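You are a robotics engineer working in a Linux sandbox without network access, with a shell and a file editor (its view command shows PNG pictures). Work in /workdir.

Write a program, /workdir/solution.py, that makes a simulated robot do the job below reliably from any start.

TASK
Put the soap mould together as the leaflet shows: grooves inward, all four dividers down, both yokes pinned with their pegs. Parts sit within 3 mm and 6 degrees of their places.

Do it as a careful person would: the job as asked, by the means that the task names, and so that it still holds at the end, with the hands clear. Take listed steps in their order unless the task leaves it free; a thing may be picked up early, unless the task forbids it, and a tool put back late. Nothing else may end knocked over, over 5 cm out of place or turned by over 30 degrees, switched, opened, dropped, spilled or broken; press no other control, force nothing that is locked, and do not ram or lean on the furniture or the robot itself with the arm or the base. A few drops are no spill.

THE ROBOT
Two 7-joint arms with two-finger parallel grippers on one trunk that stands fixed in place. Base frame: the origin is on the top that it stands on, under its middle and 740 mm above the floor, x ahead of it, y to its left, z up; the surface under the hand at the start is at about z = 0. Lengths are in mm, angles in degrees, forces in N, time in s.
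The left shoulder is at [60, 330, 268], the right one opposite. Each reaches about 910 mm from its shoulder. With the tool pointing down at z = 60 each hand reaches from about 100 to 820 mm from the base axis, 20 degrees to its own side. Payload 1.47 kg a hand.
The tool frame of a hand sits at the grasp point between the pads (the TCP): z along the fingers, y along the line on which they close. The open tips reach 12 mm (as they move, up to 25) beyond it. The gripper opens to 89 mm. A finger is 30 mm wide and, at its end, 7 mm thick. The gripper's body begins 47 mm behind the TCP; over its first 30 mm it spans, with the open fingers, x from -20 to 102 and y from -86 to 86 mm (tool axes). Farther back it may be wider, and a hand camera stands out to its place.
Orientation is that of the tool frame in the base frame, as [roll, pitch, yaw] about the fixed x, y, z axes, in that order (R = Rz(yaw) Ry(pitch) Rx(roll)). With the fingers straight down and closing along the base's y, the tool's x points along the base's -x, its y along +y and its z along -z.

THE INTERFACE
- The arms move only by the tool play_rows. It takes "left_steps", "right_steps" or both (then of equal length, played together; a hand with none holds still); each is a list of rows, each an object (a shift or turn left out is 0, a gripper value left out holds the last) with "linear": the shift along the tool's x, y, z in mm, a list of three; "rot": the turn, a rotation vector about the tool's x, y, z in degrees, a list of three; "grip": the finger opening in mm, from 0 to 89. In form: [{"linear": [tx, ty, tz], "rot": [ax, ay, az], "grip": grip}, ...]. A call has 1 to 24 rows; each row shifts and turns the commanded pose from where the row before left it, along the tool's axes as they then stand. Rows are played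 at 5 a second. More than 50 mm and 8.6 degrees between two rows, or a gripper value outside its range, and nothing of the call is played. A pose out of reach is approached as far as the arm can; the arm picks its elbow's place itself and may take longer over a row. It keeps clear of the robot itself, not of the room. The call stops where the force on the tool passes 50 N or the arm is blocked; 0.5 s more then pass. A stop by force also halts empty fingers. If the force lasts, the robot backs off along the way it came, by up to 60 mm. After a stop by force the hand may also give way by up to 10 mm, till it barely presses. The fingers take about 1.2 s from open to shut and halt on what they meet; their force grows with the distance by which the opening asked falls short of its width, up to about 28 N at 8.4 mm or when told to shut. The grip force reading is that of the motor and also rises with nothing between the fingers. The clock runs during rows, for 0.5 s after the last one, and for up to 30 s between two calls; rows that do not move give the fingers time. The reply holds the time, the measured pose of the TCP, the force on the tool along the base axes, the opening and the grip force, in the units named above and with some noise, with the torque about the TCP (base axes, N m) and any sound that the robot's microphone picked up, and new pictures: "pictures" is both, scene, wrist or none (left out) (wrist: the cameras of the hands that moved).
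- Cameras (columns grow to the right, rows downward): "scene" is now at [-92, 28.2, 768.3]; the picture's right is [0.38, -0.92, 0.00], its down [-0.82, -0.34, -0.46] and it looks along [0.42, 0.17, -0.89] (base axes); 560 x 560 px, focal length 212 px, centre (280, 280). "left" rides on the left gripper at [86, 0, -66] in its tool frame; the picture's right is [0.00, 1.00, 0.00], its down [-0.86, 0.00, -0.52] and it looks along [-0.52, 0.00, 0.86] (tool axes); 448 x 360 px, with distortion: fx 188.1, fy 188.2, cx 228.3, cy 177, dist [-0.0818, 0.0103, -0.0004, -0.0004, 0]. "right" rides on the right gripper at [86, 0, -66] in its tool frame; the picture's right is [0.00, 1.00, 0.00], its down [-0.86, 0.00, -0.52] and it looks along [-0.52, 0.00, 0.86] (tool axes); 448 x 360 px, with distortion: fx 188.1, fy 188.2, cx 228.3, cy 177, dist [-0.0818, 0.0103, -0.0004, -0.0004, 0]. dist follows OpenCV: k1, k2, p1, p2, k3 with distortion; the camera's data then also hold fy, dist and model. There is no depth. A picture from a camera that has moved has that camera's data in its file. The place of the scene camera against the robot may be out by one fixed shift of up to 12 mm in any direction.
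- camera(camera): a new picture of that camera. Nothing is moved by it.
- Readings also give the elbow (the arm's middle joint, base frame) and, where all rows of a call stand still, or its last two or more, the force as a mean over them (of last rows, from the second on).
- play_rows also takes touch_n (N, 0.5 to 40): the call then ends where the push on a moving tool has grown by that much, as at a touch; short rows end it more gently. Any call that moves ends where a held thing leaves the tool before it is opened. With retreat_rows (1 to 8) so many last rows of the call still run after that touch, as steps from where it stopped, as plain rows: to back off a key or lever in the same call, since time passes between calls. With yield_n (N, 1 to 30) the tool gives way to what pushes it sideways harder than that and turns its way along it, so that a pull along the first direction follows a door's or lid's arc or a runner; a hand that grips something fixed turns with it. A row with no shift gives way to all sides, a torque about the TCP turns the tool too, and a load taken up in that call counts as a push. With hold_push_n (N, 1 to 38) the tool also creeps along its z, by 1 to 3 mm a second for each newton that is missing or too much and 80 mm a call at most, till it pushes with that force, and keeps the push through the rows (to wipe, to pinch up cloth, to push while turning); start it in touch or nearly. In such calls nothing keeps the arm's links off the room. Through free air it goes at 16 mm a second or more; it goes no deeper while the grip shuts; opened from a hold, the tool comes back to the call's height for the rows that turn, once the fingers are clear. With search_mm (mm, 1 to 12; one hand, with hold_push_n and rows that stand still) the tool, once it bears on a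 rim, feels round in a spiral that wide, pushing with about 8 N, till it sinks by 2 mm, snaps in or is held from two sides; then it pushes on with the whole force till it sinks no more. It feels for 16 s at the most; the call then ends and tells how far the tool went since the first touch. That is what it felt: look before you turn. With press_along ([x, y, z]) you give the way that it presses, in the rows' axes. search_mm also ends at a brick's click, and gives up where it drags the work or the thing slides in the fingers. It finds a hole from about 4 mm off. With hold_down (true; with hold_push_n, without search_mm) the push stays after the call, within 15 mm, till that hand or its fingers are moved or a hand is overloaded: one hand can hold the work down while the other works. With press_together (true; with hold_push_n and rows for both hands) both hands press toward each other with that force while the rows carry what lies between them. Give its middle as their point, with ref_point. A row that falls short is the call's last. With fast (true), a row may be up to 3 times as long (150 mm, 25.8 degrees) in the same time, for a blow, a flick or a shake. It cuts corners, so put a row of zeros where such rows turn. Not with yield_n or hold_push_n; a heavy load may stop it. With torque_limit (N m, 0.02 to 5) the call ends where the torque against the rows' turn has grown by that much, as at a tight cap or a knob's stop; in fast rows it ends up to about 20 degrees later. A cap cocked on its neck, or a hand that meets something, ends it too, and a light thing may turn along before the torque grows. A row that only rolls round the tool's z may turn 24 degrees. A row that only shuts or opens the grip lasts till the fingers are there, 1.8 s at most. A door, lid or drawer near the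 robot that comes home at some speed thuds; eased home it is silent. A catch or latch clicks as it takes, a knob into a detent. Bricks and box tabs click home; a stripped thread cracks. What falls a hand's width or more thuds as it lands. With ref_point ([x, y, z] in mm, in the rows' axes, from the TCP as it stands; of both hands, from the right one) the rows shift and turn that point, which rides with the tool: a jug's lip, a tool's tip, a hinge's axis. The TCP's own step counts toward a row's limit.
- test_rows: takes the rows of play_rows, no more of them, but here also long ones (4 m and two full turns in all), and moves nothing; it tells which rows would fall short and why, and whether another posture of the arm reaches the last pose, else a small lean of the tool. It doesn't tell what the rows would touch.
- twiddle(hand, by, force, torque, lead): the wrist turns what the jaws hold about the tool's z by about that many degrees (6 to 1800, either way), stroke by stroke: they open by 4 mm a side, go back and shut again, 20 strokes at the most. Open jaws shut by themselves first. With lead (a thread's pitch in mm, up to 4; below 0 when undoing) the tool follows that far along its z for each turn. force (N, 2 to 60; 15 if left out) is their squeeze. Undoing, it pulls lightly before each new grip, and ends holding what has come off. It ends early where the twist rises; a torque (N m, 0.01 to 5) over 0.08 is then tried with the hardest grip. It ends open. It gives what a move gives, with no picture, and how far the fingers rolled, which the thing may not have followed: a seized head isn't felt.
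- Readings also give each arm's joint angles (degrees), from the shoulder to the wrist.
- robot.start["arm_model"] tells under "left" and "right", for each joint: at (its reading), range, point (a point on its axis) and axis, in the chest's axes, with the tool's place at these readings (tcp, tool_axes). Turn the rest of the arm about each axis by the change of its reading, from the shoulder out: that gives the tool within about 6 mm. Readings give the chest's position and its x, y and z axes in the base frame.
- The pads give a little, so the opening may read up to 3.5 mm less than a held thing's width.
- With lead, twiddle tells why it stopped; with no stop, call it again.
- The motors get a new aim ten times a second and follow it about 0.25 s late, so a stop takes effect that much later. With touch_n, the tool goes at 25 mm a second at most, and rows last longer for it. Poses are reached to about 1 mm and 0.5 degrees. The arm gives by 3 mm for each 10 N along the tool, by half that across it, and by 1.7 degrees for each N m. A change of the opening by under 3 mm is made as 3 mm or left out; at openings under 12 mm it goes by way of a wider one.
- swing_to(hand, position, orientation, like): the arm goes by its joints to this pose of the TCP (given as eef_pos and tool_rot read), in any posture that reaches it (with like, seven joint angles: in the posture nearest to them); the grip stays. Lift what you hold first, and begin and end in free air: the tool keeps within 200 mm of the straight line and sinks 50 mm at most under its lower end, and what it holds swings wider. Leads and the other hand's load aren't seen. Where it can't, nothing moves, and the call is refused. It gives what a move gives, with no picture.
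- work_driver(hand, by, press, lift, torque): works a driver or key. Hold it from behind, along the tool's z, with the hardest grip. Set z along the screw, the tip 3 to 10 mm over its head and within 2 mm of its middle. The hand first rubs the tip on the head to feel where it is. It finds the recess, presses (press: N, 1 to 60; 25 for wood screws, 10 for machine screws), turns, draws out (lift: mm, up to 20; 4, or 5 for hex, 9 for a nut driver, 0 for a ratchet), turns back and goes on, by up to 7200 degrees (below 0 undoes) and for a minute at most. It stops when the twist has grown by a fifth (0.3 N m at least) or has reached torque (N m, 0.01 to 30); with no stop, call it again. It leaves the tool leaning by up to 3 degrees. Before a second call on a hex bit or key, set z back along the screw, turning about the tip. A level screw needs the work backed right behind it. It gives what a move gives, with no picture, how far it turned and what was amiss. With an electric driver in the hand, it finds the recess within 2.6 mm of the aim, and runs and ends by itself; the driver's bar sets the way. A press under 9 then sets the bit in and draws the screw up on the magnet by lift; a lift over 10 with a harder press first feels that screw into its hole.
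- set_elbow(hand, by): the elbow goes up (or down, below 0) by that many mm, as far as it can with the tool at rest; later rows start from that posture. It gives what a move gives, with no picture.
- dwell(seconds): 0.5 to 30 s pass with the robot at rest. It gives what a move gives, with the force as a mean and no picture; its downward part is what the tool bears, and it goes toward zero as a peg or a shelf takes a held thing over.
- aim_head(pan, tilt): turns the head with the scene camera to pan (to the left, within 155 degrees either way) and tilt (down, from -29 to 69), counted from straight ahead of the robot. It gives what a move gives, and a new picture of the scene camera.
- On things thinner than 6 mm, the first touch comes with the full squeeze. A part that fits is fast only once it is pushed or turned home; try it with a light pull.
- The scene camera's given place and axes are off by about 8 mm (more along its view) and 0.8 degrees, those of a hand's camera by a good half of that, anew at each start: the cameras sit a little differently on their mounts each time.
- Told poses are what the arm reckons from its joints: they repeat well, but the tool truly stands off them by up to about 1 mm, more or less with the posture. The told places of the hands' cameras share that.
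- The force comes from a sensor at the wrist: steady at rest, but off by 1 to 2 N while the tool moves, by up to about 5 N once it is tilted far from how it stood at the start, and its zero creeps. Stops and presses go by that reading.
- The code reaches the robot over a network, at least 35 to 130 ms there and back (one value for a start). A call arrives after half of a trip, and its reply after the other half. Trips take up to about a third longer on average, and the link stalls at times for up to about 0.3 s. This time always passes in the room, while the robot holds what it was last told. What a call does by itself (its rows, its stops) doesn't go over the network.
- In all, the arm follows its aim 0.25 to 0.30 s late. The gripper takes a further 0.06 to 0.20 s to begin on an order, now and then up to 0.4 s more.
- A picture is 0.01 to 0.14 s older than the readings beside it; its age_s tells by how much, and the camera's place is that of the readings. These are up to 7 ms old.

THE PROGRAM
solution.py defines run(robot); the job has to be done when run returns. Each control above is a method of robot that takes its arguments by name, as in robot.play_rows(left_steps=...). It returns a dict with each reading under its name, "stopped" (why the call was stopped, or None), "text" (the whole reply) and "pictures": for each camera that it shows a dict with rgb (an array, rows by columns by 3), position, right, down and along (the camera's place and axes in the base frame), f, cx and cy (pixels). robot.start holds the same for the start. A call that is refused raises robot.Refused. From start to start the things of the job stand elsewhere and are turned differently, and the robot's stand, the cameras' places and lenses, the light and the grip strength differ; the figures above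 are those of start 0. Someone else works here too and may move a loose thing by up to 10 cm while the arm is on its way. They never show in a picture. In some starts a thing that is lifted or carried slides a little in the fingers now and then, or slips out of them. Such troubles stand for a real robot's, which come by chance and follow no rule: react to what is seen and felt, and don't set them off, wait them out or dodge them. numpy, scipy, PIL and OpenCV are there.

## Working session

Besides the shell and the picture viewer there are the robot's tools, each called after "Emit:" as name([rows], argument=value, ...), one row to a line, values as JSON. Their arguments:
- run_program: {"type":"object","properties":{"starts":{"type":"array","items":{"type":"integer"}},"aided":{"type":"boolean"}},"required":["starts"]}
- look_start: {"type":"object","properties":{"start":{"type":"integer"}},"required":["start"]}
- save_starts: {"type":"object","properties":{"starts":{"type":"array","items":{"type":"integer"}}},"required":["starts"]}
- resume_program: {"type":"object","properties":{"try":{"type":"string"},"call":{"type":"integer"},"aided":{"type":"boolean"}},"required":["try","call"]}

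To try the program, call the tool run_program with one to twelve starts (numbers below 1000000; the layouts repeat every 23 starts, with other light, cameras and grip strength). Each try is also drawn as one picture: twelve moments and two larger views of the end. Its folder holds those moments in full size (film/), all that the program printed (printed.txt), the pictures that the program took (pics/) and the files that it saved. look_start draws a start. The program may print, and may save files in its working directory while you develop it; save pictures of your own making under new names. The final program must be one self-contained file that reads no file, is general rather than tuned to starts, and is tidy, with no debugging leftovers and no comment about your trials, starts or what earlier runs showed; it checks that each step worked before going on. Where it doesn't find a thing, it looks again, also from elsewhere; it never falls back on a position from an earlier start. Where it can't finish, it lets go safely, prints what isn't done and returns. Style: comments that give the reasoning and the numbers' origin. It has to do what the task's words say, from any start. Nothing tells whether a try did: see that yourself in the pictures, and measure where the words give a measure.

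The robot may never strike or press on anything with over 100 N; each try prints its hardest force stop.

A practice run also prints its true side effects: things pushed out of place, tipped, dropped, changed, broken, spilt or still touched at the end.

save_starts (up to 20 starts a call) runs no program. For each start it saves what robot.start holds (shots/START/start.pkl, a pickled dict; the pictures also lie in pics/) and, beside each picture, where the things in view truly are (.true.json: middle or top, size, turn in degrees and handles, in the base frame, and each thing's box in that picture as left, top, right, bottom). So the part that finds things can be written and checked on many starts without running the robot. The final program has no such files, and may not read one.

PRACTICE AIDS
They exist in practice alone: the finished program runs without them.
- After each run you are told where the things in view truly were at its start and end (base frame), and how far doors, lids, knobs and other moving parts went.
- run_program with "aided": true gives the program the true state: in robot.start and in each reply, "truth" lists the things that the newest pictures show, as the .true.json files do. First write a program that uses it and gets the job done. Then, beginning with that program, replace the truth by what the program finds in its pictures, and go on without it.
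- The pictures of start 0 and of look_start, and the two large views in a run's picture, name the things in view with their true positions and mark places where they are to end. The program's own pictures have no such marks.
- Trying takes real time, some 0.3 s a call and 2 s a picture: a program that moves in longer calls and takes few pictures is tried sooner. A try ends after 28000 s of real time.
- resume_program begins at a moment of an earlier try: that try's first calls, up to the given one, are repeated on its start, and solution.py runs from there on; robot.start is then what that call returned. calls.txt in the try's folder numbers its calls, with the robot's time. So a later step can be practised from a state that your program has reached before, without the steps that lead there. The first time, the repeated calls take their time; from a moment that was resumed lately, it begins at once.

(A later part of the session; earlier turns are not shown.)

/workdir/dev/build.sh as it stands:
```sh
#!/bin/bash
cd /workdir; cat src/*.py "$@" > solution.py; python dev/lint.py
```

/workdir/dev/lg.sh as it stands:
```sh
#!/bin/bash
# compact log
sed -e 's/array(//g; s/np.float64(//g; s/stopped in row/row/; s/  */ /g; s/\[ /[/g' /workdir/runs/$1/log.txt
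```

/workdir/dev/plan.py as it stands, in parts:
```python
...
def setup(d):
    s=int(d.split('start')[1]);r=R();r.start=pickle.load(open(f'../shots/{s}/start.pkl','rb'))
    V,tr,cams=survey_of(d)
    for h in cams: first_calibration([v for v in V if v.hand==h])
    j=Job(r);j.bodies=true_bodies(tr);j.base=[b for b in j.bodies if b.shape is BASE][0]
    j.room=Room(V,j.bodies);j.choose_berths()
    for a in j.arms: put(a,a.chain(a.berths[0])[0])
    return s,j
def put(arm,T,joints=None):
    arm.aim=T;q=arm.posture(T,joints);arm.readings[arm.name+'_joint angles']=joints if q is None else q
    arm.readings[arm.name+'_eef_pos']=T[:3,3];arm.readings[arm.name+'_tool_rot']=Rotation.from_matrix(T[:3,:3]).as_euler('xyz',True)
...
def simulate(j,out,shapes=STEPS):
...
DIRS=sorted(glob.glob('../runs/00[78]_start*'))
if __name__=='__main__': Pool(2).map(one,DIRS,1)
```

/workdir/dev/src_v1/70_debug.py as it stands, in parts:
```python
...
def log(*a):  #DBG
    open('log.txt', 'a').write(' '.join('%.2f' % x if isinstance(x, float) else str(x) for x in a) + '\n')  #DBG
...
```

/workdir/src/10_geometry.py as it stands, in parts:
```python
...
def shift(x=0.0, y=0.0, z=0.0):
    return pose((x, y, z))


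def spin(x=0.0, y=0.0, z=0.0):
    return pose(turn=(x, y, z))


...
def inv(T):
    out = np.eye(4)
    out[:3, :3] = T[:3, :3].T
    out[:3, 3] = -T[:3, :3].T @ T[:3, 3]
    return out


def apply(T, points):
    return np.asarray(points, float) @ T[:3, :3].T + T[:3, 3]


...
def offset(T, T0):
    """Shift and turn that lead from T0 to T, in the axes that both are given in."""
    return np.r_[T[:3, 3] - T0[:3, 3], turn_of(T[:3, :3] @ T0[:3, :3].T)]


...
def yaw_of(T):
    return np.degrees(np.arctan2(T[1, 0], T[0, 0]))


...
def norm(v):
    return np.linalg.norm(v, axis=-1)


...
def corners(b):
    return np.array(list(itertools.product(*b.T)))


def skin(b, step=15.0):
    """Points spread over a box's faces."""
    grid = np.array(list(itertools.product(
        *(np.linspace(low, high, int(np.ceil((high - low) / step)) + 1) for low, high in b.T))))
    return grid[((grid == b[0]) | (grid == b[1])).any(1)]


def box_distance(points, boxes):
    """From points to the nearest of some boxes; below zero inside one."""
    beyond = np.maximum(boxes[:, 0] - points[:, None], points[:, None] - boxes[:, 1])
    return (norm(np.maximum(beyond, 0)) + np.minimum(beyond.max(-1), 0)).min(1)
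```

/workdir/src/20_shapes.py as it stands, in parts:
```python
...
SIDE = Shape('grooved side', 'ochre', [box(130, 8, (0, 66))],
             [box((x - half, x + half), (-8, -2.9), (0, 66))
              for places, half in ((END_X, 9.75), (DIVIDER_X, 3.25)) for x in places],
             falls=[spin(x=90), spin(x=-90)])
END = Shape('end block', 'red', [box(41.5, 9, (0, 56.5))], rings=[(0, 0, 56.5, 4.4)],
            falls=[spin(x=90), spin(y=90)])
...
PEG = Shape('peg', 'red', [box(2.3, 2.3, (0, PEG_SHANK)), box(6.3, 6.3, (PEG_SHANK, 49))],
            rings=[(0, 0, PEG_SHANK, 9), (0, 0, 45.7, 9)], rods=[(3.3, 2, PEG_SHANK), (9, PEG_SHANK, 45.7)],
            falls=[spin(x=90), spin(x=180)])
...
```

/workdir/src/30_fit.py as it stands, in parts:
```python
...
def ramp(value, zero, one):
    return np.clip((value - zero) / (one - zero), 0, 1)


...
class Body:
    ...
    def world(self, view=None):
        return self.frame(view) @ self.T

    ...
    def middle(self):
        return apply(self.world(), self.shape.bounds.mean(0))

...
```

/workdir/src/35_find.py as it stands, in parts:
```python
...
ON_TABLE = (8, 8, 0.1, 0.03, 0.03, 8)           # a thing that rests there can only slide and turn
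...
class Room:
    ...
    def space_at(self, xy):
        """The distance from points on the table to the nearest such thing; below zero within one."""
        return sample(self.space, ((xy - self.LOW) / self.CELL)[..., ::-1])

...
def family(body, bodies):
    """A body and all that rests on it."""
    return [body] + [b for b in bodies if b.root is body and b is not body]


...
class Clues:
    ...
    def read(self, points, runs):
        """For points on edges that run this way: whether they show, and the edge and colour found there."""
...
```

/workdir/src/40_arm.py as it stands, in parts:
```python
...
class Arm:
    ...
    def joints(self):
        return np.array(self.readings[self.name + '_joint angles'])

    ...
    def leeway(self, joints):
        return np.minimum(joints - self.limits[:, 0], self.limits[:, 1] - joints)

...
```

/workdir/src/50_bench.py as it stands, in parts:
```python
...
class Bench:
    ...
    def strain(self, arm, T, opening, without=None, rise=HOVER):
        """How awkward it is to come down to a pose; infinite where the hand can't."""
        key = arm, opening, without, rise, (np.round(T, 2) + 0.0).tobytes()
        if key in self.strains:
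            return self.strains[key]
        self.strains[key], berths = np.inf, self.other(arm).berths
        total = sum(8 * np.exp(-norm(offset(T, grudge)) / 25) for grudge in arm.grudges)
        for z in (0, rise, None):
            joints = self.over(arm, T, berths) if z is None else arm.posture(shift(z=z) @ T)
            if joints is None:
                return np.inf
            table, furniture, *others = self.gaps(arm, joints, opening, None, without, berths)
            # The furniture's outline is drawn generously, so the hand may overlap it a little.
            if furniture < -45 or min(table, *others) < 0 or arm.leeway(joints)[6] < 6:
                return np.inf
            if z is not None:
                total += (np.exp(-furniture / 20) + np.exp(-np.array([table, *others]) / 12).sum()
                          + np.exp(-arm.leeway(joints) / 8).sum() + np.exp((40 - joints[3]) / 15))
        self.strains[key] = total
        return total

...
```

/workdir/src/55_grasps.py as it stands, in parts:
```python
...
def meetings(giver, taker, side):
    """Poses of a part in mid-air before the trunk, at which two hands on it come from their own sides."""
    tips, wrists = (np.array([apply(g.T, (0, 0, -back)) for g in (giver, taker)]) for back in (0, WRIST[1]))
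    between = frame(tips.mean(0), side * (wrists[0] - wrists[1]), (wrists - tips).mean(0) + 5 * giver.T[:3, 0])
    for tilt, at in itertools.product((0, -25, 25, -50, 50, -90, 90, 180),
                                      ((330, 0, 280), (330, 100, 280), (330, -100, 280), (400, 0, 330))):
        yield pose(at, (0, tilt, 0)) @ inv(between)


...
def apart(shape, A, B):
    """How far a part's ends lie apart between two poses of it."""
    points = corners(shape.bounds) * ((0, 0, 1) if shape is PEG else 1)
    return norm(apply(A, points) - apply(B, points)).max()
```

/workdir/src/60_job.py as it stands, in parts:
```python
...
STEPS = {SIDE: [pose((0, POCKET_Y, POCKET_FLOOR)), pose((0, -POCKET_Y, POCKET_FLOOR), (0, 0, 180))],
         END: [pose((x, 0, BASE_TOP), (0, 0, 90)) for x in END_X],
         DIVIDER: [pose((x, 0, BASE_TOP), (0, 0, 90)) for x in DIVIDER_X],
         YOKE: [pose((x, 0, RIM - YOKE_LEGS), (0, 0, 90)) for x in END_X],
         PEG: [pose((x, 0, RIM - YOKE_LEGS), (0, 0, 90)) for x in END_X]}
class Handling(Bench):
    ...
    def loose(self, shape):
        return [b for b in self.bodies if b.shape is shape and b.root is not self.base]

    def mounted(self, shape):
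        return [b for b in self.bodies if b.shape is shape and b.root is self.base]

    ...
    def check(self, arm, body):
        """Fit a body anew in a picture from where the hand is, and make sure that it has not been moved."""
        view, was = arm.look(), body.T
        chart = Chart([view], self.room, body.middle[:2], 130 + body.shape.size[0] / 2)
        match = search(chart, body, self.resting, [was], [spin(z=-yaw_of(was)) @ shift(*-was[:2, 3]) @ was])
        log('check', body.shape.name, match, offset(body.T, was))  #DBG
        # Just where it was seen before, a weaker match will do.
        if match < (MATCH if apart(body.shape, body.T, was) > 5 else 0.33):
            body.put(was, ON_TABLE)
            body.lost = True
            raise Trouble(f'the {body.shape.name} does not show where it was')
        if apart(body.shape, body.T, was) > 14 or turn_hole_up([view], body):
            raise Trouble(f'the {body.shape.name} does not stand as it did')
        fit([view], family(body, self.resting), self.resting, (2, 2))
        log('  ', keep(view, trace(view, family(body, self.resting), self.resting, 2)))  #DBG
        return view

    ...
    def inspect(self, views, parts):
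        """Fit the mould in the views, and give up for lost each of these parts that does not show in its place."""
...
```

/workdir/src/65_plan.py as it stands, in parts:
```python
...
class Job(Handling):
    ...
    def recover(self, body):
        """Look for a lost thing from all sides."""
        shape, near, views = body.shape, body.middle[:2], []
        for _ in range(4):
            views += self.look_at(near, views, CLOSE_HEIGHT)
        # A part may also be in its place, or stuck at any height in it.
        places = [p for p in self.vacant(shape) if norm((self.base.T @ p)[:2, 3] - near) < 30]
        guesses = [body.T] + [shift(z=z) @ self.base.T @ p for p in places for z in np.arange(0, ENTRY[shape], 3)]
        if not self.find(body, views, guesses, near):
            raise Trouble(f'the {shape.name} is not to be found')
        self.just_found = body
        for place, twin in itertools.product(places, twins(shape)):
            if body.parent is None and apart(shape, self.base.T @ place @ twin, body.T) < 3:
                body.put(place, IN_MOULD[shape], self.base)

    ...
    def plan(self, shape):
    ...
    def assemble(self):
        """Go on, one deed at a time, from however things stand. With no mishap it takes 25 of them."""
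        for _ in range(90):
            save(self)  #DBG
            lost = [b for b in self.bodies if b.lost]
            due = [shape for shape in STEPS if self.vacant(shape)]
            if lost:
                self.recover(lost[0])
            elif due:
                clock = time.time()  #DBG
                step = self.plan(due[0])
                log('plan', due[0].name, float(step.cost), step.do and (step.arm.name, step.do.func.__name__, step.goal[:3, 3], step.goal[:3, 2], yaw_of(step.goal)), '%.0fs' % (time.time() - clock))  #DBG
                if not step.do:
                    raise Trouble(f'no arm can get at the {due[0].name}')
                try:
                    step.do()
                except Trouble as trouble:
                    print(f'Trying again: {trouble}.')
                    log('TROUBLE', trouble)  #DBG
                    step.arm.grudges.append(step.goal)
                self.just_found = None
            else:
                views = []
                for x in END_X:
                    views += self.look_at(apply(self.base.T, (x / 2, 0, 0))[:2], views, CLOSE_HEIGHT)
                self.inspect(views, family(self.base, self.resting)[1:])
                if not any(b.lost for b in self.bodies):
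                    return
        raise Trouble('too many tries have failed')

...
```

```bash
cd /workdir/dev; cat > plan2.py <<'E'
exec(open("plan.py").read().split("if __name__")[0])
def topple(j,part,rng):
    sh=part.shape;at=part.middle[:2];yaw=yaw_of(part.world())
    for k in range(300):
        rest=sh.rests[rng.integers(1,len(sh.rests)) if rng.random()<.3 else 1]
        if sh is SIDE: rest=sh.rests[rng.integers(1,3)]
        T=spin(z=yaw+rng.normal(0,15+k/5)+180*rng.integers(2)+(rng.uniform(0,360) if sh is PEG else 0))@rest
        T=shift(*(at+rng.normal(0,30+k/4,2)-apply(T,sh.bounds.mean(0))[:2]))@T
        pts=apply(T,skin(sh.bounds,8))
        if all(box_distance(apply(inv(b.world()),pts),b.shape.hull).min()>2 for b in j.bodies if b is not part) and j.room.space_at(pts[:,:2]).min()>-15 and min(norm(pts[:,:2]-a.shoulder[:2]).min() for a in j.arms)>65:
            part.put(T,ON_TABLE);return
def one(d):
    s,j=setup(d);rng=np.random.default_rng(s+int(sys.argv[1]));t=time.time();out=[]
    for sh in STEPS:
        if not j.loose(sh): continue
        P=j.loose(sh);topple(j,P[rng.integers(len(P))],rng);simulate(j,out,[sh]);out.append('|')
    print(s,' '.join(out),'%.0fs'%(time.time()-t),flush=True)
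if __name__=='__main__': Pool(2).map(one,DIRS,1)
E
OMP_NUM_THREADS=1 timeout 570 python plan2.py 0
```

```text
12 gro:ltake 41(8s)w66 gro:lhand 32(2s) | end:ltake 37(4s)w83 end:lhand 32(1s) end:ltake 8(0s) | div:ltake 38(1s)w83 div:lhand 31(1s) | yok:ltake 45(9s)w14 yok:lhand 37(1s) | peg:ltake 45(28s)w7 peg:lhand 37(4s) | 69s
17 gro:rtake 43(3s)w66 gro:rhand 31(3s) | end:ltake 39(6s)w83 end:lhand 31(1s) | div:ltake 38(1s)w83 div:lhand 31(1s) | yok:rtake 43(25s)w14 yok:rhand 37(1s) | peg:rtake 42(21s)w7 peg:rhand 36(6s) | 76s
0 gro:ltake 40(10s)w66 gro:lhand 32(3s) | end:ltake 38(3s)w83 end:lhand 32(1s) | div:ltake 38(1s)w83 div:lhand 31(1s) | yok:ltake 43(5s)w14 yok:lhand 37(1s) | peg:rtake 41(24s)w7 peg:rhand 36(6s) | 65s
1 gro:ltake 39(11s)w66 gro:lhand 32(2s) | end:ltake 37(5s)w83 end:lhand 32(1s) | div:rtake 38(1s)w83 div:rhand 31(1s) | yok:ltake 43(15s)w14 yok:lhand 37(1s) | peg:rtake 2(8s) peg:rtake 68(7s)w18 peg:rput_ 62(3s)up0 peg:ltake 42(48s)w7 peg:lhand 38(3s) | 113s
10 gro:ltake 49(3s)w66 gro:lhand 30(2s) | end:ltake 36(9s)w83 end:lhand 32(1s) | div:ltake 70(4s)w83 div:lput_ 64(0s)up0 div:ltake 38(1s)w83 div:lhand 32(0s) | yok:ltake 44(23s)w14 yok:lhand 37(1s) | peg:rtake 41(22s)w7 peg:rhand 36(6s) | 89s
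2 gro:ltake 39(8s)w66 gro:lhand 32(3s) | end:ltake 35(7s)w83 end:lput_ 23(1s)up1 end:ltake 8(0s) | div:ltake 37(2s)w83 div:lhand 31(1s) | yok:ltake 43(13s)w20 yok:lhand 37(1s) | peg:rtake 41(13s)w7 peg:rhand 36(6s) | 65s
20 gro:rtake 47(3s)w66 gro:rhand 30(3s) | end:rtake 34(23s)w18 end:rput_ 23(1s)up1 | div:rtake 38(1s)w83 div:rhand 31(1s) | yok:ltake 44(14s)w14 yok:lhand 37(1s) | peg:rtake 42(24s)w7 peg:rhand 36(5s) | 83s
3 gro:rtake 41(7s)w66 gro:rhand 32(3s) | end:ltake 37(3s)w83 end:lhand 32(1s) | div:ltake 69(2s)w76 div:lput_ 63(0s)up0 div:ltake 38(1s)w83 div:lhand 32(0s) | yok:ltake 44(8s)w14 yok:lhand 37(1s) | peg:rtake 41(28s)w7 peg:rhand 36(6s) | 73s
5 gro:ltake 39(11s)w66 gro:lhand 33(2s) | end:ltake 42(5s)w83 end:lhand 34(1s) end:ltake 9(1s) | div:ltake 38(1s)w83 div:lhand 31(1s) | yok:ltake 45(13s)w14 yok:lhand 39(1s) yok:ltake 9(0s) | peg:ltake 2(5s) NO-peg [array([498.,  95.,   9.])] | 48s
4 gro:rtake 45(3s)w66 gro:rhand 31(3s) | end:ltake 36(5s)w83 end:lhand 32(1s) | NO-divider [array([ 196., -279.,    3.])] | yok:ltake 44(22s)w14 yok:lhand 37(1s) | peg:rtake 37(59s)w7 peg:rhand 34(4s) | 111s
6 gro:ltake 42(3s)w66 gro:lhand 32(2s) | end:ltake 35(7s)w83 end:lput_ 23(1s)up1 end:rtake 27(2s)w83 end:rput_ 22(1s)up1 | div:rtake 69(1s)w76 div:rput_ 62(0s)up0 div:ltake 38(1s)w83 div:lhand 32(0s) | yok:ltake 43(10s)w14 yok:lhand 37(1s) | NO-peg [array([ 138., -185.,    9.])] | 41s
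7 gro:ltake 41(9s)w66 gro:lhand 32(3s) | end:ltake 43(5s)w83 end:lhand 31(1s) | div:ltake 40(1s)w83 div:lhand 31(1s) | yok:ltake 46(3s)w14 yok:lhand 37(1s) | peg:ltake 41(43s)w7 peg:lhand 36(6s) | 82s
8 gro:ltake 39(9s)w66 gro:lhand 32(3s) | end:rtake 37(3s)w83 end:rhand 31(1s) | div:ltake 38(3s)w83 div:lhand 31(1s) | yok:ltake 44(17s)w14 yok:lhand 37(1s) | peg:ltake 41(43s)w7 peg:lhand 36(7s) | 97s/workdir/src/50_bench.py:159: UserWarning: Gimbal lock detected. Setting third angle to zero since it is not possible to uniquely determine all angles.
  return arm.go(way, goal)
/workdir/dev/plan2.py:16: UserWarning: Gimbal lock detected. Setting third angle to zero since it is not possible to uniquely determine all angles.
  P=j.loose(sh);topple(j,P[rng.integers(len(P))],rng);simulate(j,out,[sh]);out.append('|')
```

```bash
cd /workdir; sed -i 's/(0, -25, 25, -50, 50, -90, 90, 180)/(2, -25, 25, -50, 50, -85, 85, 175)/' src/55_grasps.py; dev/build.sh
```

```text
lint ok
unused: ['_look', 'project']
```

Emit:
run_program(starts=[3,6], aided=true)

```text
start 3: the program ran to its end; ended at 753 s after 428 calls; force stops 0; side effects: none; picture: runs/022_start3/film.png
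truly, at the start (base frame, mm): mould base middle [287.0, 132.0, 10.0], turned -90.0 degrees; grooved side middle [237.0, 452.0, 33.0], turned 98.0 degrees; end block middle [154.0, 127.0, 28.0], turned 42.0 degrees; blue yoke middle [415.0, 397.0, 15.0], turned 106.0 degrees; locking peg middle [205.0, -253.0, 25.0], turned 168.0 degrees; grooved side middle [127.0, -116.0, 33.0], turned -70.0 degrees; end block middle [405.0, 262.0, 28.0], turned -169.0 degrees; blue yoke middle [413.0, 527.0, 15.0], turned 93.0 degrees; locking peg middle [443.0, -261.0, 25.0], turned -174.0 degrees; divider middle [336.0, -102.0, 42.0], turned -92.0 degrees; divider middle [334.0, -152.0, 42.0], turned -92.0 degrees; divider middle [332.0, -202.0, 42.0], turned -92.0 degrees; divider middle [330.0, -252.0, 42.0], turned -92.0 degrees; leaflet middle [619.0, 178.0, 133.0], turned -92.0 degrees; soap pot middle [630.0, 590.0, 65.0], turned -82.0 degrees; divider holder middle [332.0, -207.0, 9.0], turned -92.0 degrees
truly, at the end (base frame, mm): mould base middle [287.0, 132.0, 10.0], turned -91.0 degrees; grooved side middle [241.0, 132.0, 44.0], turned 90.0 degrees; end block middle [287.0, 28.0, 48.0], turned -90.0 degrees; blue yoke middle [287.0, 28.0, 76.0], turned 89.0 degrees; locking peg middle [287.0, 28.0, 86.0], turned 154.0 degrees; grooved side middle [332.0, 132.0, 44.0], turned -90.0 degrees; end block middle [286.0, 236.0, 48.0], turned -90.0 degrees; blue yoke middle [287.0, 236.0, 76.0], turned -90.0 degrees; locking peg middle [286.0, 236.0, 86.0], turned 79.0 degrees; divider middle [287.0, 112.0, 58.0], turned -91.0 degrees; divider middle [288.0, 190.0, 58.0], turned -90.0 degrees; divider middle [286.0, 74.0, 58.0], turned -90.0 degrees; divider middle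 [287.0, 152.0, 58.0], turned -91.0 degrees; divider holder middle [332.0, -207.0, 9.0], turned -92.0 degrees; leaflet middle [619.0, 178.0, 133.0], turned -92.0 degrees
Trying again: the end block has slipped out of the fingers.
Trying again: the peg did not go down.
The mould is put together.

start 6: the program ran to its end; ended at 797 s after 444 calls; force stops 0; side effects: none; picture: runs/022_start6/film.png
truly, at the start (base frame, mm): mould base middle [176.0, 14.0, 10.0], turned -99.0 degrees; grooved side middle [215.0, 358.0, 33.0], turned 88.0 degrees; end block middle [154.0, 283.0, 28.0], turned -29.0 degrees; blue yoke middle [406.0, 315.0, 15.0], turned -101.0 degrees; locking peg middle [90.0, -216.0, 25.0], turned -9.0 degrees; grooved side middle [241.0, -324.0, 33.0], turned -108.0 degrees; end block middle [418.0, 167.0, 28.0], turned 40.0 degrees; blue yoke middle [307.0, 422.0, 15.0], turned 146.0 degrees; locking peg middle [369.0, -109.0, 25.0], turned 112.0 degrees; divider middle [387.0, -211.0, 42.0], turned -92.0 degrees; divider middle [385.0, -261.0, 42.0], turned -92.0 degrees; divider middle [384.0, -311.0, 42.0], turned -92.0 degrees; divider middle [383.0, -361.0, 42.0], turned -92.0 degrees; divider holder middle [384.0, -316.0, 9.0], turned -92.0 degrees; leaflet middle [640.0, -78.0, 133.0], turned -90.0 degrees
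truly, at the end (base frame, mm): mould base middle [178.0, 14.0, 10.0], turned -100.0 degrees; grooved side middle [133.0, 21.0, 44.0], turned 80.0 degrees; end block middle [160.0, -89.0, 48.0], turned 80.0 degrees; blue yoke middle [160.0, -90.0, 76.0], turned -100.0 degrees; locking peg middle [159.0, -89.0, 86.0], turned -134.0 degrees; grooved side middle [223.0, 5.0, 44.0], turned -100.0 degrees; end block middle [195.0, 115.0, 48.0], turned -100.0 degrees; blue yoke middle [195.0, 115.0, 76.0], turned -100.0 degrees; locking peg middle [195.0, 115.0, 86.0], turned 9.0 degrees; divider middle [169.0, -45.0, 58.0], turned 80.0 degrees; divider middle [188.0, 71.0, 58.0], turned -100.0 degrees; divider middle [174.0, -7.0, 58.0], turned -100.0 degrees; divider middle [182.0, 33.0, 58.0], turned -100.0 degrees
Trying again: the right arm was stopped on its way: it fell short of its aim.
Not finished: no arm can get at the end block. Not in place: 1 x end block.
```

```bash
cd /workdir; dev/lg.sh 022_start6 | grep -v '^ k0\|regard\|^ base\|^@\|^grip\|^check' | cut -c1-190 | tail -62; echo; dev/lg.sh 022_start3 | cut -c1-190 | sed -n '/TROUBLE the end/,/placed/p;/plan peg/,$p'
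```

```text
 placed grooved side 0.92 [-0.15 -45.83 11.07] [0.03 -0.01 -0.03]
plan end block 0.55 ('right', 'take', [418.95, 167.02, 57.29]), [0., 0., -1.]), 129.08826235978842)) 0s
plan end block 0.41 ('right', 'insert', [197.25, 114.85, 76.79]), [-0., -0., -1.]), -9.784342420824274)) 0s
 in 0 [-0.1 -0.2 -0.4] [0.31 0.47 2.07 0.1 0.17 -0.02]
 down None [-0.5 -0.4 0.9] 0.84
 placed end block 0.97 [-103.81 -1. 20.09] [0.01 0.17 -0.04]
plan end block 26.88 ('right', 'take', [158.63, 282. , 33.55]), [-0.23, 0.13, -0.97]), -29.255909775139685)) 2s
feel None [0.52 -0.24 -5.14 -0.02 -0.04 0.19] 1.93
plan end block 21.85 ('right', 'put_down', [372.27, -3.93, 32.97]), [-0.13, 0.22, -0.97]), -60.00000000000002)) 1s
put [0.03 0.63 0.13 0.05 0.03 -0.1 ] [0. 0. 0.6]
plan end block 0.59 ('left', 'take', [370. , 0. , 57.32]), [-0., -0., -1.]), 29.999999999999986)) 0s
plan end block 0.50 ('left', 'insert', [158.59, -89.7 , 77.05]), [-0., -0., -1.]), 170.04709882607267)) 0s
 down None [-0.4 -0.2 0.8] 0.48
 placed end block 0.91 [103.96 0.5 20.14] [-0.09 -0.35 0.1 ]
plan divider 0.78 ('right', 'take', [381.44, -361.61, 80.71]), [0., -0., -1.]), -1.8949526291298642)) 0s
plan divider 0.37 ('right', 'insert', [183.32, 33.06, 96.04]), [-0., -0., -1.]), -9.84452859372104)) 0s
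 down None [0. 0.3 0. ] -0.58
 placed divider 0.94 [-19.32 0.19 19.97] [-0.08 0.05 0.12]
plan divider 1.11 ('left', 'take', [386.89, -212.04, 80.88]), [-0., 0., -1.]), 178.23285444333322)) 0s
plan divider 0.67 ('left', 'insert', [165.9 , -44.3 , 96.92]), [-0., -0., -1.]), -9.932778518498802)) 0s
 down None [-0.2 0.6 0.9] -0.14
 placed divider 0.89 [59.07 0.27 20. ] [-0.04 0.29 -0.13]
plan divider 1.40 ('right', 'take', [386.84, -260.62, 80.87]), [0., -0., -1.]), -1.5571397712011872)) 0s
plan divider 0.96 ('right', 'insert', [188.11, 70.32, 96.54]), [0., -0., -1.]), -9.879793919291464)) 0s
 down None [-0.3 0.1 0.3] -0.11
 placed divider 0.94 [-58.27 -0.02 19.96] [-0.03 0.2 0.18]
plan divider 1.41 ('right', 'take', [382.79, -310.98, 81.01]), [0., -0., -1.]), -1.921471770798424)) 0s
plan divider 1.19 ('right', 'insert', [172.71, -6.37, 96.89]), [-0., -0., -1.]), -9.89333398402782)) 0s
 down None [-0.3 -0.1 0.5] 0.04
 placed divider 0.94 [19.94 -0.69 19.98] [-0.02 0.22 -0.16]
plan yoke 1.66 ('left', 'take', [407.07, 314.79, 42.25]), [0., 0., -1.]), -11.220244576969971)) 0s
plan yoke 1.37 ('left', 'insert', [158.9 , -89.72, 103.52]), [-0., -0., -1.]), -9.904365134606733)) 0s
 down False [0.1 0.2 0.8] 1.07
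 placed yoke 0.92 [105.05 -0.09 61.44] [-0.01 0.05 -0.27]
plan yoke 2.20 ('left', 'take', [307.9 , 422.04, 42.18]), [-0., 0., -1.]), 55.91887768658424)) 0s
plan yoke 1.59 ('left', 'insert', [196.93, 115.13, 102.29]), [-0., -0., -1.]), 170.04743787179643)) 0s
 down False [-0.2 0.4 0.9] 0.80
 placed yoke 0.90 [-103.81 0.35 61.2 ] [-0.23 -0.02 -0.22]
plan peg 1.28 ('right', 'take', [368.39, -109.26, 56.88]), [0., -0., -1.]), 92.86400070193525)) 3s
plan peg 1.19 ('right', 'insert', [197.06, 116.36, 116.91]), [0., -0., -1.]), -9.822739937140687)) 1s
 down None [-0.3 0. 0.3] 1.07
 placed peg 0.72 [-103.67 -0.59 61.05] [0.95 0.08 0. ]
plan peg 9.64 ('right', 'take', [86.99, -212.07, 61.08]), [0.21, -0.45, -0.87]), 115.38658362837826)) 1s
plan peg 1.19 ('right', 'insert', [162.74, -89.74, 122.53]), [-0.49, 0.09, -0.87]), -10.01524077094491)) 0s
 down None [-0.4 -0.6 -0.5] 0.53
 placed peg 0.83 [104.85 -1.19 61.11] [0.95 0.02 0. ]
 placed divider 0.94 [59.17 0.49 20.04] [-0.07 0.11 0.19]
 placed divider 0.94 [-58.1 -0.08 19.89] [-0.01 0.37 0.26]
 placed divider 0.90 [20.79 -0.66 20.04] [0.02 -0.29 0.41]
 placed divider 0.87 [-19.18 0.02 20. ] [-0.02 -0.06 0.14]
 placed grooved side 0.94 [0.27 45.38 11.03] [0.09 0. -0.08]
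 placed grooved side 0.84 [0.23 -45.86 10.96] [-0.02 -0. -0.14]
 placed yoke 0.93 [105.23 -0.74 60.99] [0. -0.2 -0.2]
 placed yoke 0.98 [-103.45 -0.36 61.03] [0.09 0.25 -0.12]
 placed end block 0.87 [104.51 -0.29 20. ] [-0. 0.04 0.18]
 placed end block 0.24 [-104.07 -0.16 20. ] [-0. -0. 0.]
 placed peg 0.79 [-103.58 -0.34 61.05] [0.59 0.17 0. ]
 placed peg 0.69 [104.87 -1.31 61.13] [0.13 -0.04 -0. ]
find end block 0.56 [200.95 113.52 22.54] 169.09 [0. -0. 1.] 4
find end block 0.60 [192.41 115.41 79.01] -8.95 [0. 0. -1.] 6
plan end block inf None 1s
GIVE UP no arm can get at the end block

TROUBLE the end block has slipped out of the fingers
@205.5
find end block 0.79 [181.16 69.75 8.99] -59.75 [0. 1. -0.] 4
@230.5
plan end block 40.33 ('right', 'take', [159.36, 57.04, 18.44]), [0.22, 0.13, -0.97]), 30.251521943397993)) 8s
check end block 0.81 [-0.22 -0.66 0.06 -0.01 0.01 -0.39]
 k010
feel row 11 (r [-0.59 -0.59 -3.11 -0.03 0.05 0.35] 1.93
grip 83.60 [0.4 0.1 -0.2] [-0.69 -0.79 -0.91 -0.03 0.05 -0.05]
@267.4
plan end block 33.65 ('right', 'hand_over', [329.69, -13.42, 271.06]), [-0.03, 0.56, -0.83]), -91.35474603290939)) 1s
over 0.75 [0.05 -0.07 -1.37 -0.19 0.04 0.2 ] None k011
grip 18.00 [-0.3 -0.7 -0.2] [0.37 0.62 0.56 0.23 -0.01 -0.11]
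 handed [0. -0.5 -0.5] 18.00
@292.8
plan end block 0.41 ('left', 'insert', [285.55, 28.25, 78.61]), [-0., 0., -1.]), -0.7357253845470687)) 0s
 regard 0.58 [-0.04 0.14 1.05 -0.13 -0.08 0.05]
 base 0.84 [0.47 0.25 -0.02]
 k012
 regard 0.57 [-0.04 0.16 1.02 0.01 -0.04 -0.04]
 base 0.57 [0.14 0.12 0.04]
 k013
 down None [0. -0.7 -0.5] 0.61
 k014
 placed end block 0.96 [103.78 0.56 20.09] [0.01 -0.25 -0.06]
plan peg 1.25 ('right', 'take', [442. , -260.78, 56.89]), [0., 0., -1.]), -0.028768855819393237)) 3s
check peg 0.50 [-1.14 -0.2 -0. 0. -0. 119.57]
 k043
grip 18.00 [0.6 0.6 -0.1] [0.2 -0.42 -0.65 0.05 -0.09 -0.05]
@663.4
plan peg 1.18 ('right', 'insert', [285.05, 27.65, 117.41]), [0., 0., -1.]), -0.6360313908589456)) 1s
 regard 0.32 [-0.01 -0.11 0.75 0.12 -0.01 -0.01]
 base 0.89 [-1.07 -0.06 -0.01]
 k044
 regard 0.35 [-0.02 -0.05 -1.85 0.04 -0. -0. ]
 base 0.69 [-0.05 0.04 0. ]
 k045
 in 0 [0.8 0.2 0.3] [-0.38 0.05 3.26 -0.1 0.03 0.09]
TROUBLE the peg did not go down
@680.1
plan peg 1.19 ('right', 'insert', [286.26, 236.1 , 119.46]), [0., 0., -1.]), -0.5945432580388607)) 1s
 regard 0.31 [-0.03 -0.07 -3.14 0.05 -0. -0. ]
 base 0.94 [-0.46 -0.39 -0.01]
 k046
 regard 0.30 [-0.02 -0. -2.03 0.03 -0.01 -0. ]
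 base 0.69 [-0.03 -0.3 0.01]
 k047
 down None [0.5 -0.3 2.5] -3.10
 k048
 placed peg 0.87 [-104.52 -1.19 61.02] [0.83 -0.03 -0. ]
@698.9
plan peg 2.92 ('left', 'take', [205.6 , -252.2 , 59.95]), [-0.25, -0.06, -0.97]), 13.022046692683253)) 2s
check peg 0.75 [1.26 -0.12 -0.01 0. -0. 0.66]
 k049
grip 17.60 [0.5 -1. -0.8] [-0.09 0.25 0.15 0.02 -0.1 -0.04]
@723.2
plan peg 1.08 ('left', 'insert', [286.01, 27.39, 121.23]), [-0.26, 0. , -0.97]), -0.6171478861381599)) 0s
 regard 0.46 [0.01 -0.28 -1.44 -0.01 -0. 0. ]
 base 0.84 [2.11 1.03 0.04]
 k050
 regard 0.45 [-0. -0.27 -1.7 0.15 -0. 0. ]
 base 0.70 [0.15 -0.03 0.01]
 k051
 down None [-0.1 -0.7 -0.2] 0.55
 k052
 placed peg 0.71 [103.79 0.83 60.95] [-0.12 -0.21 0. ]
@743.6
 k053
 placed divider 0.87 [19.71 0.37 19.98] [-0.07 0.31 -0.14]
 placed divider 0.88 [-58.49 0.3 19.99] [-0.04 0.27 0.18]
 placed divider 0.94 [58.13 -0.09 20.04] [-0.01 0.09 0.08]
 placed divider 0.88 [-19.7 -0.01 20.01] [-0.05 -0.13 0.05]
 placed grooved side 0.89 [0.18 45.54 10.99] [0.13 0.01 0.05]
 placed grooved side 0.79 [-0.07 -45.38 11.02] [-0.03 -0. -0.04]
 placed yoke 0.92 [103.87 0.83 61.05] [-0.02 -0.31 -0.05]
 placed yoke 0.96 [-104.88 -0.59 61.05] [-0.02 0.18 0.05]
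 placed end block 0.69 [104.51 0.1 20.02] [-0. 0. 0.23]
 placed end block 0.79 [-105.04 -0.16 20.03] [-0.01 -0.03 -0.26]
 placed peg 0.84 [-104.88 -1.16 61.01] [0.25 -0.12 -0. ]
 placed peg 0.85 [103.8 0.91 61.28] [-0.62 0.16 0. ]
```

```bash
cd /workdir; dev/lg.sh 022_start6 | grep -B3 -A4 'TROUBLE' | cut -c1-250; sed -n 1,3p runs/022_start6/calls.txt;  grep -n 'short\|refus' runs/022_start6/calls.txt | head
```

```text
@156.1
plan grooved side 3.71 ('right', 'take', [216.48, 356.41, 67.6 ]), [0.01, 0.26, -0.97]), 88.1096199044721)) 0s
REFUSED right [67.9 33. 2.9 84.2 1.6 73.1 -16.3] [76.31 37.11 0. 71.52 3.65 56.72 -13.4 ] it found no way there; nothing moved
TROUBLE the right arm was stopped on its way: it fell short of its aim
@170.7
plan grooved side 5.68 ('left', 'take', [217.89, 399.26, 67.6 ]), [-0.01, -0.26, -0.97]), 88.11385761523702)) 0s
check grooved side 0.78 [0.47 -0.55 0.04 -0. 0. 0.09]
 k005
1 0.8 s play_rows
2 1.7 s play_rows
3 5.0 s swing_to
```

View /workdir/runs/022_start3/k011.jpg

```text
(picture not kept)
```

```bash
cd /workdir; grep -H REFUSED runs/*/log.txt | sed 's/  */ /g; s/runs.//; s/.log.txt:REFUSED//' | cut -c1-190 | tail -20
```

```text
018_start0 right [ 19.7 2.9 5.2 108. 5.7 60.1 99.8] [ 77.48 8.34 0. 113.36 8.8 44.95 149.78] it found no way there; nothing moved
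018_start0 right [ 48.2 8.9 27.4 113.2 3. 45.4 150.9] [ 77.48 8.34 0. 113.36 8.8 44.95 149.78] it found no way there; nothing moved
018_start0 right [ 48.2 8.9 27.4 113.2 3. 45.4 150.9] [ 77.48 8.34 0. 113.36 8.8 44.95 149.78] it found no way there; nothing moved
018_start0 right [ 48.2 8.9 27.4 113.2 3. 45.4 150.9] [ 77.48 8.34 0. 113.36 8.8 44.95 149.78] it found no way there; nothing moved
018_start10 left [ 9.9 -7.9 0.1 97.1 0.1 90.7 0.1] [ 75.41 27.28 0. 86.46 9.34 53.63 144.74] it found no way there; nothing moved
018_start10 left [ 58.5 27.9 19.8 86.5 -2.4 54. 148.4] [ 75.41 27.28 0. 86.46 9.34 53.63 144.74] it found no way there; nothing moved
018_start10 left [ 58.4 27.9 19.8 86.5 -2.4 54. 148.3] [ 75.41 27.28 0. 86.46 9.34 53.63 144.74] it found no way there; nothing moved
018_start10 left [ 58.4 27.9 19.8 86.5 -2.4 54. 148.3] [ 75.41 27.28 0. 86.46 9.34 53.63 144.74] it found no way there; nothing moved
018_start10 left [ 58.4 27.9 19.8 86.5 -2.4 54. 148.3] [ 75.41 27.28 0. 86.46 9.34 53.63 144.74] it found no way there; nothing moved
022_start6 right [ 67.9 33. 2.9 84.2 1.6 73.1 -16.3] [ 76.31 37.11 0. 71.52 3.65 56.72 -13.4 ] it found no way there; nothing moved
```

```bash
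cd /workdir; python - <<'E'
def sub(f,a,b):
    s=open(f).read(); assert s.count(a)==1,(f,a,s.count(a)); open(f,'w').write(s.replace(a,b))
f='src/60_job.py'
sub(f,'''        log('check', body.shape.name, match, offset(body.T, was))  #DBG
''','''        if body.shape is PEG:
            # It looks the same at any turn, so it keeps the one that the plan was made for.
            body.put(body.T @ spin(z=yaw_of(inv(body.T) @ was)), ON_TABLE)
        log('check', body.shape.name, match, offset(body.T, was))  #DBG
''')
sub('src/55_grasps.py','''    points = corners(shape.bounds) * ((0, 0, 1) if shape is PEG else 1)
''','''    points = corners(shape.bounds)
''')
sub('src/65_plan.py',"body.T) < 3:","body.T) < 3.5:")
sub('src/65_plan.py','''                self.inspect(views, family(self.base, self.resting)[1:])
''','''                # The yokes hide the end blocks, but could not be pinned without them.
                self.inspect(views, [b for shape in STEPS if shape is not END for b in self.mounted(shape)])
''')
sub('src/50_bench.py','''            if z is not None:
                total += (np.exp(-furniture / 20) + np.exp(-np.array([table, *others]) / 12).sum()
                          + np.exp(-arm.leeway(joints) / 8).sum() + np.exp((40 - joints[3]) / 15))
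''','''            # Last come a nearly straight arm, and one that reaches across close by the mast and the other shoulder.
            if z is not None:
                total += (np.exp(-furniture / 20) + np.exp(-np.array([table, *others]) / 12).sum()
                          + np.exp(-arm.leeway(joints) / 8).sum() + np.exp((40 - joints[3]) / 15)
                          + 3 * ramp(joints[0], 68, 76))
''')
E
dev/build.sh; cat > dev/sm.sh <<'E'
#!/bin/bash
# summary of troubles in runs: sm.sh 023
for d in /workdir/runs/$1_start*; do echo "== $(basename $d) $(tail -1 $d/calls.txt | cut -d' ' -f1-3)"; sed -e 's/array(//g; s/np.float64(//g; s/  */ /g; s/\[ /[/g' $d/log.txt | awk '/^room/{r=1} /^@/{t=$1} /TROUBLE|GIVE|REFUSED|NOWAY|^ in |^ push|^over|^feel|^put|^take/{print t,$0;next} r&&/^find/{print t,$0}' | cut -c1-${2:-130}; done
E
chmod +x dev/sm.sh
```

```text
lint ok
unused: ['_look', 'project']
```

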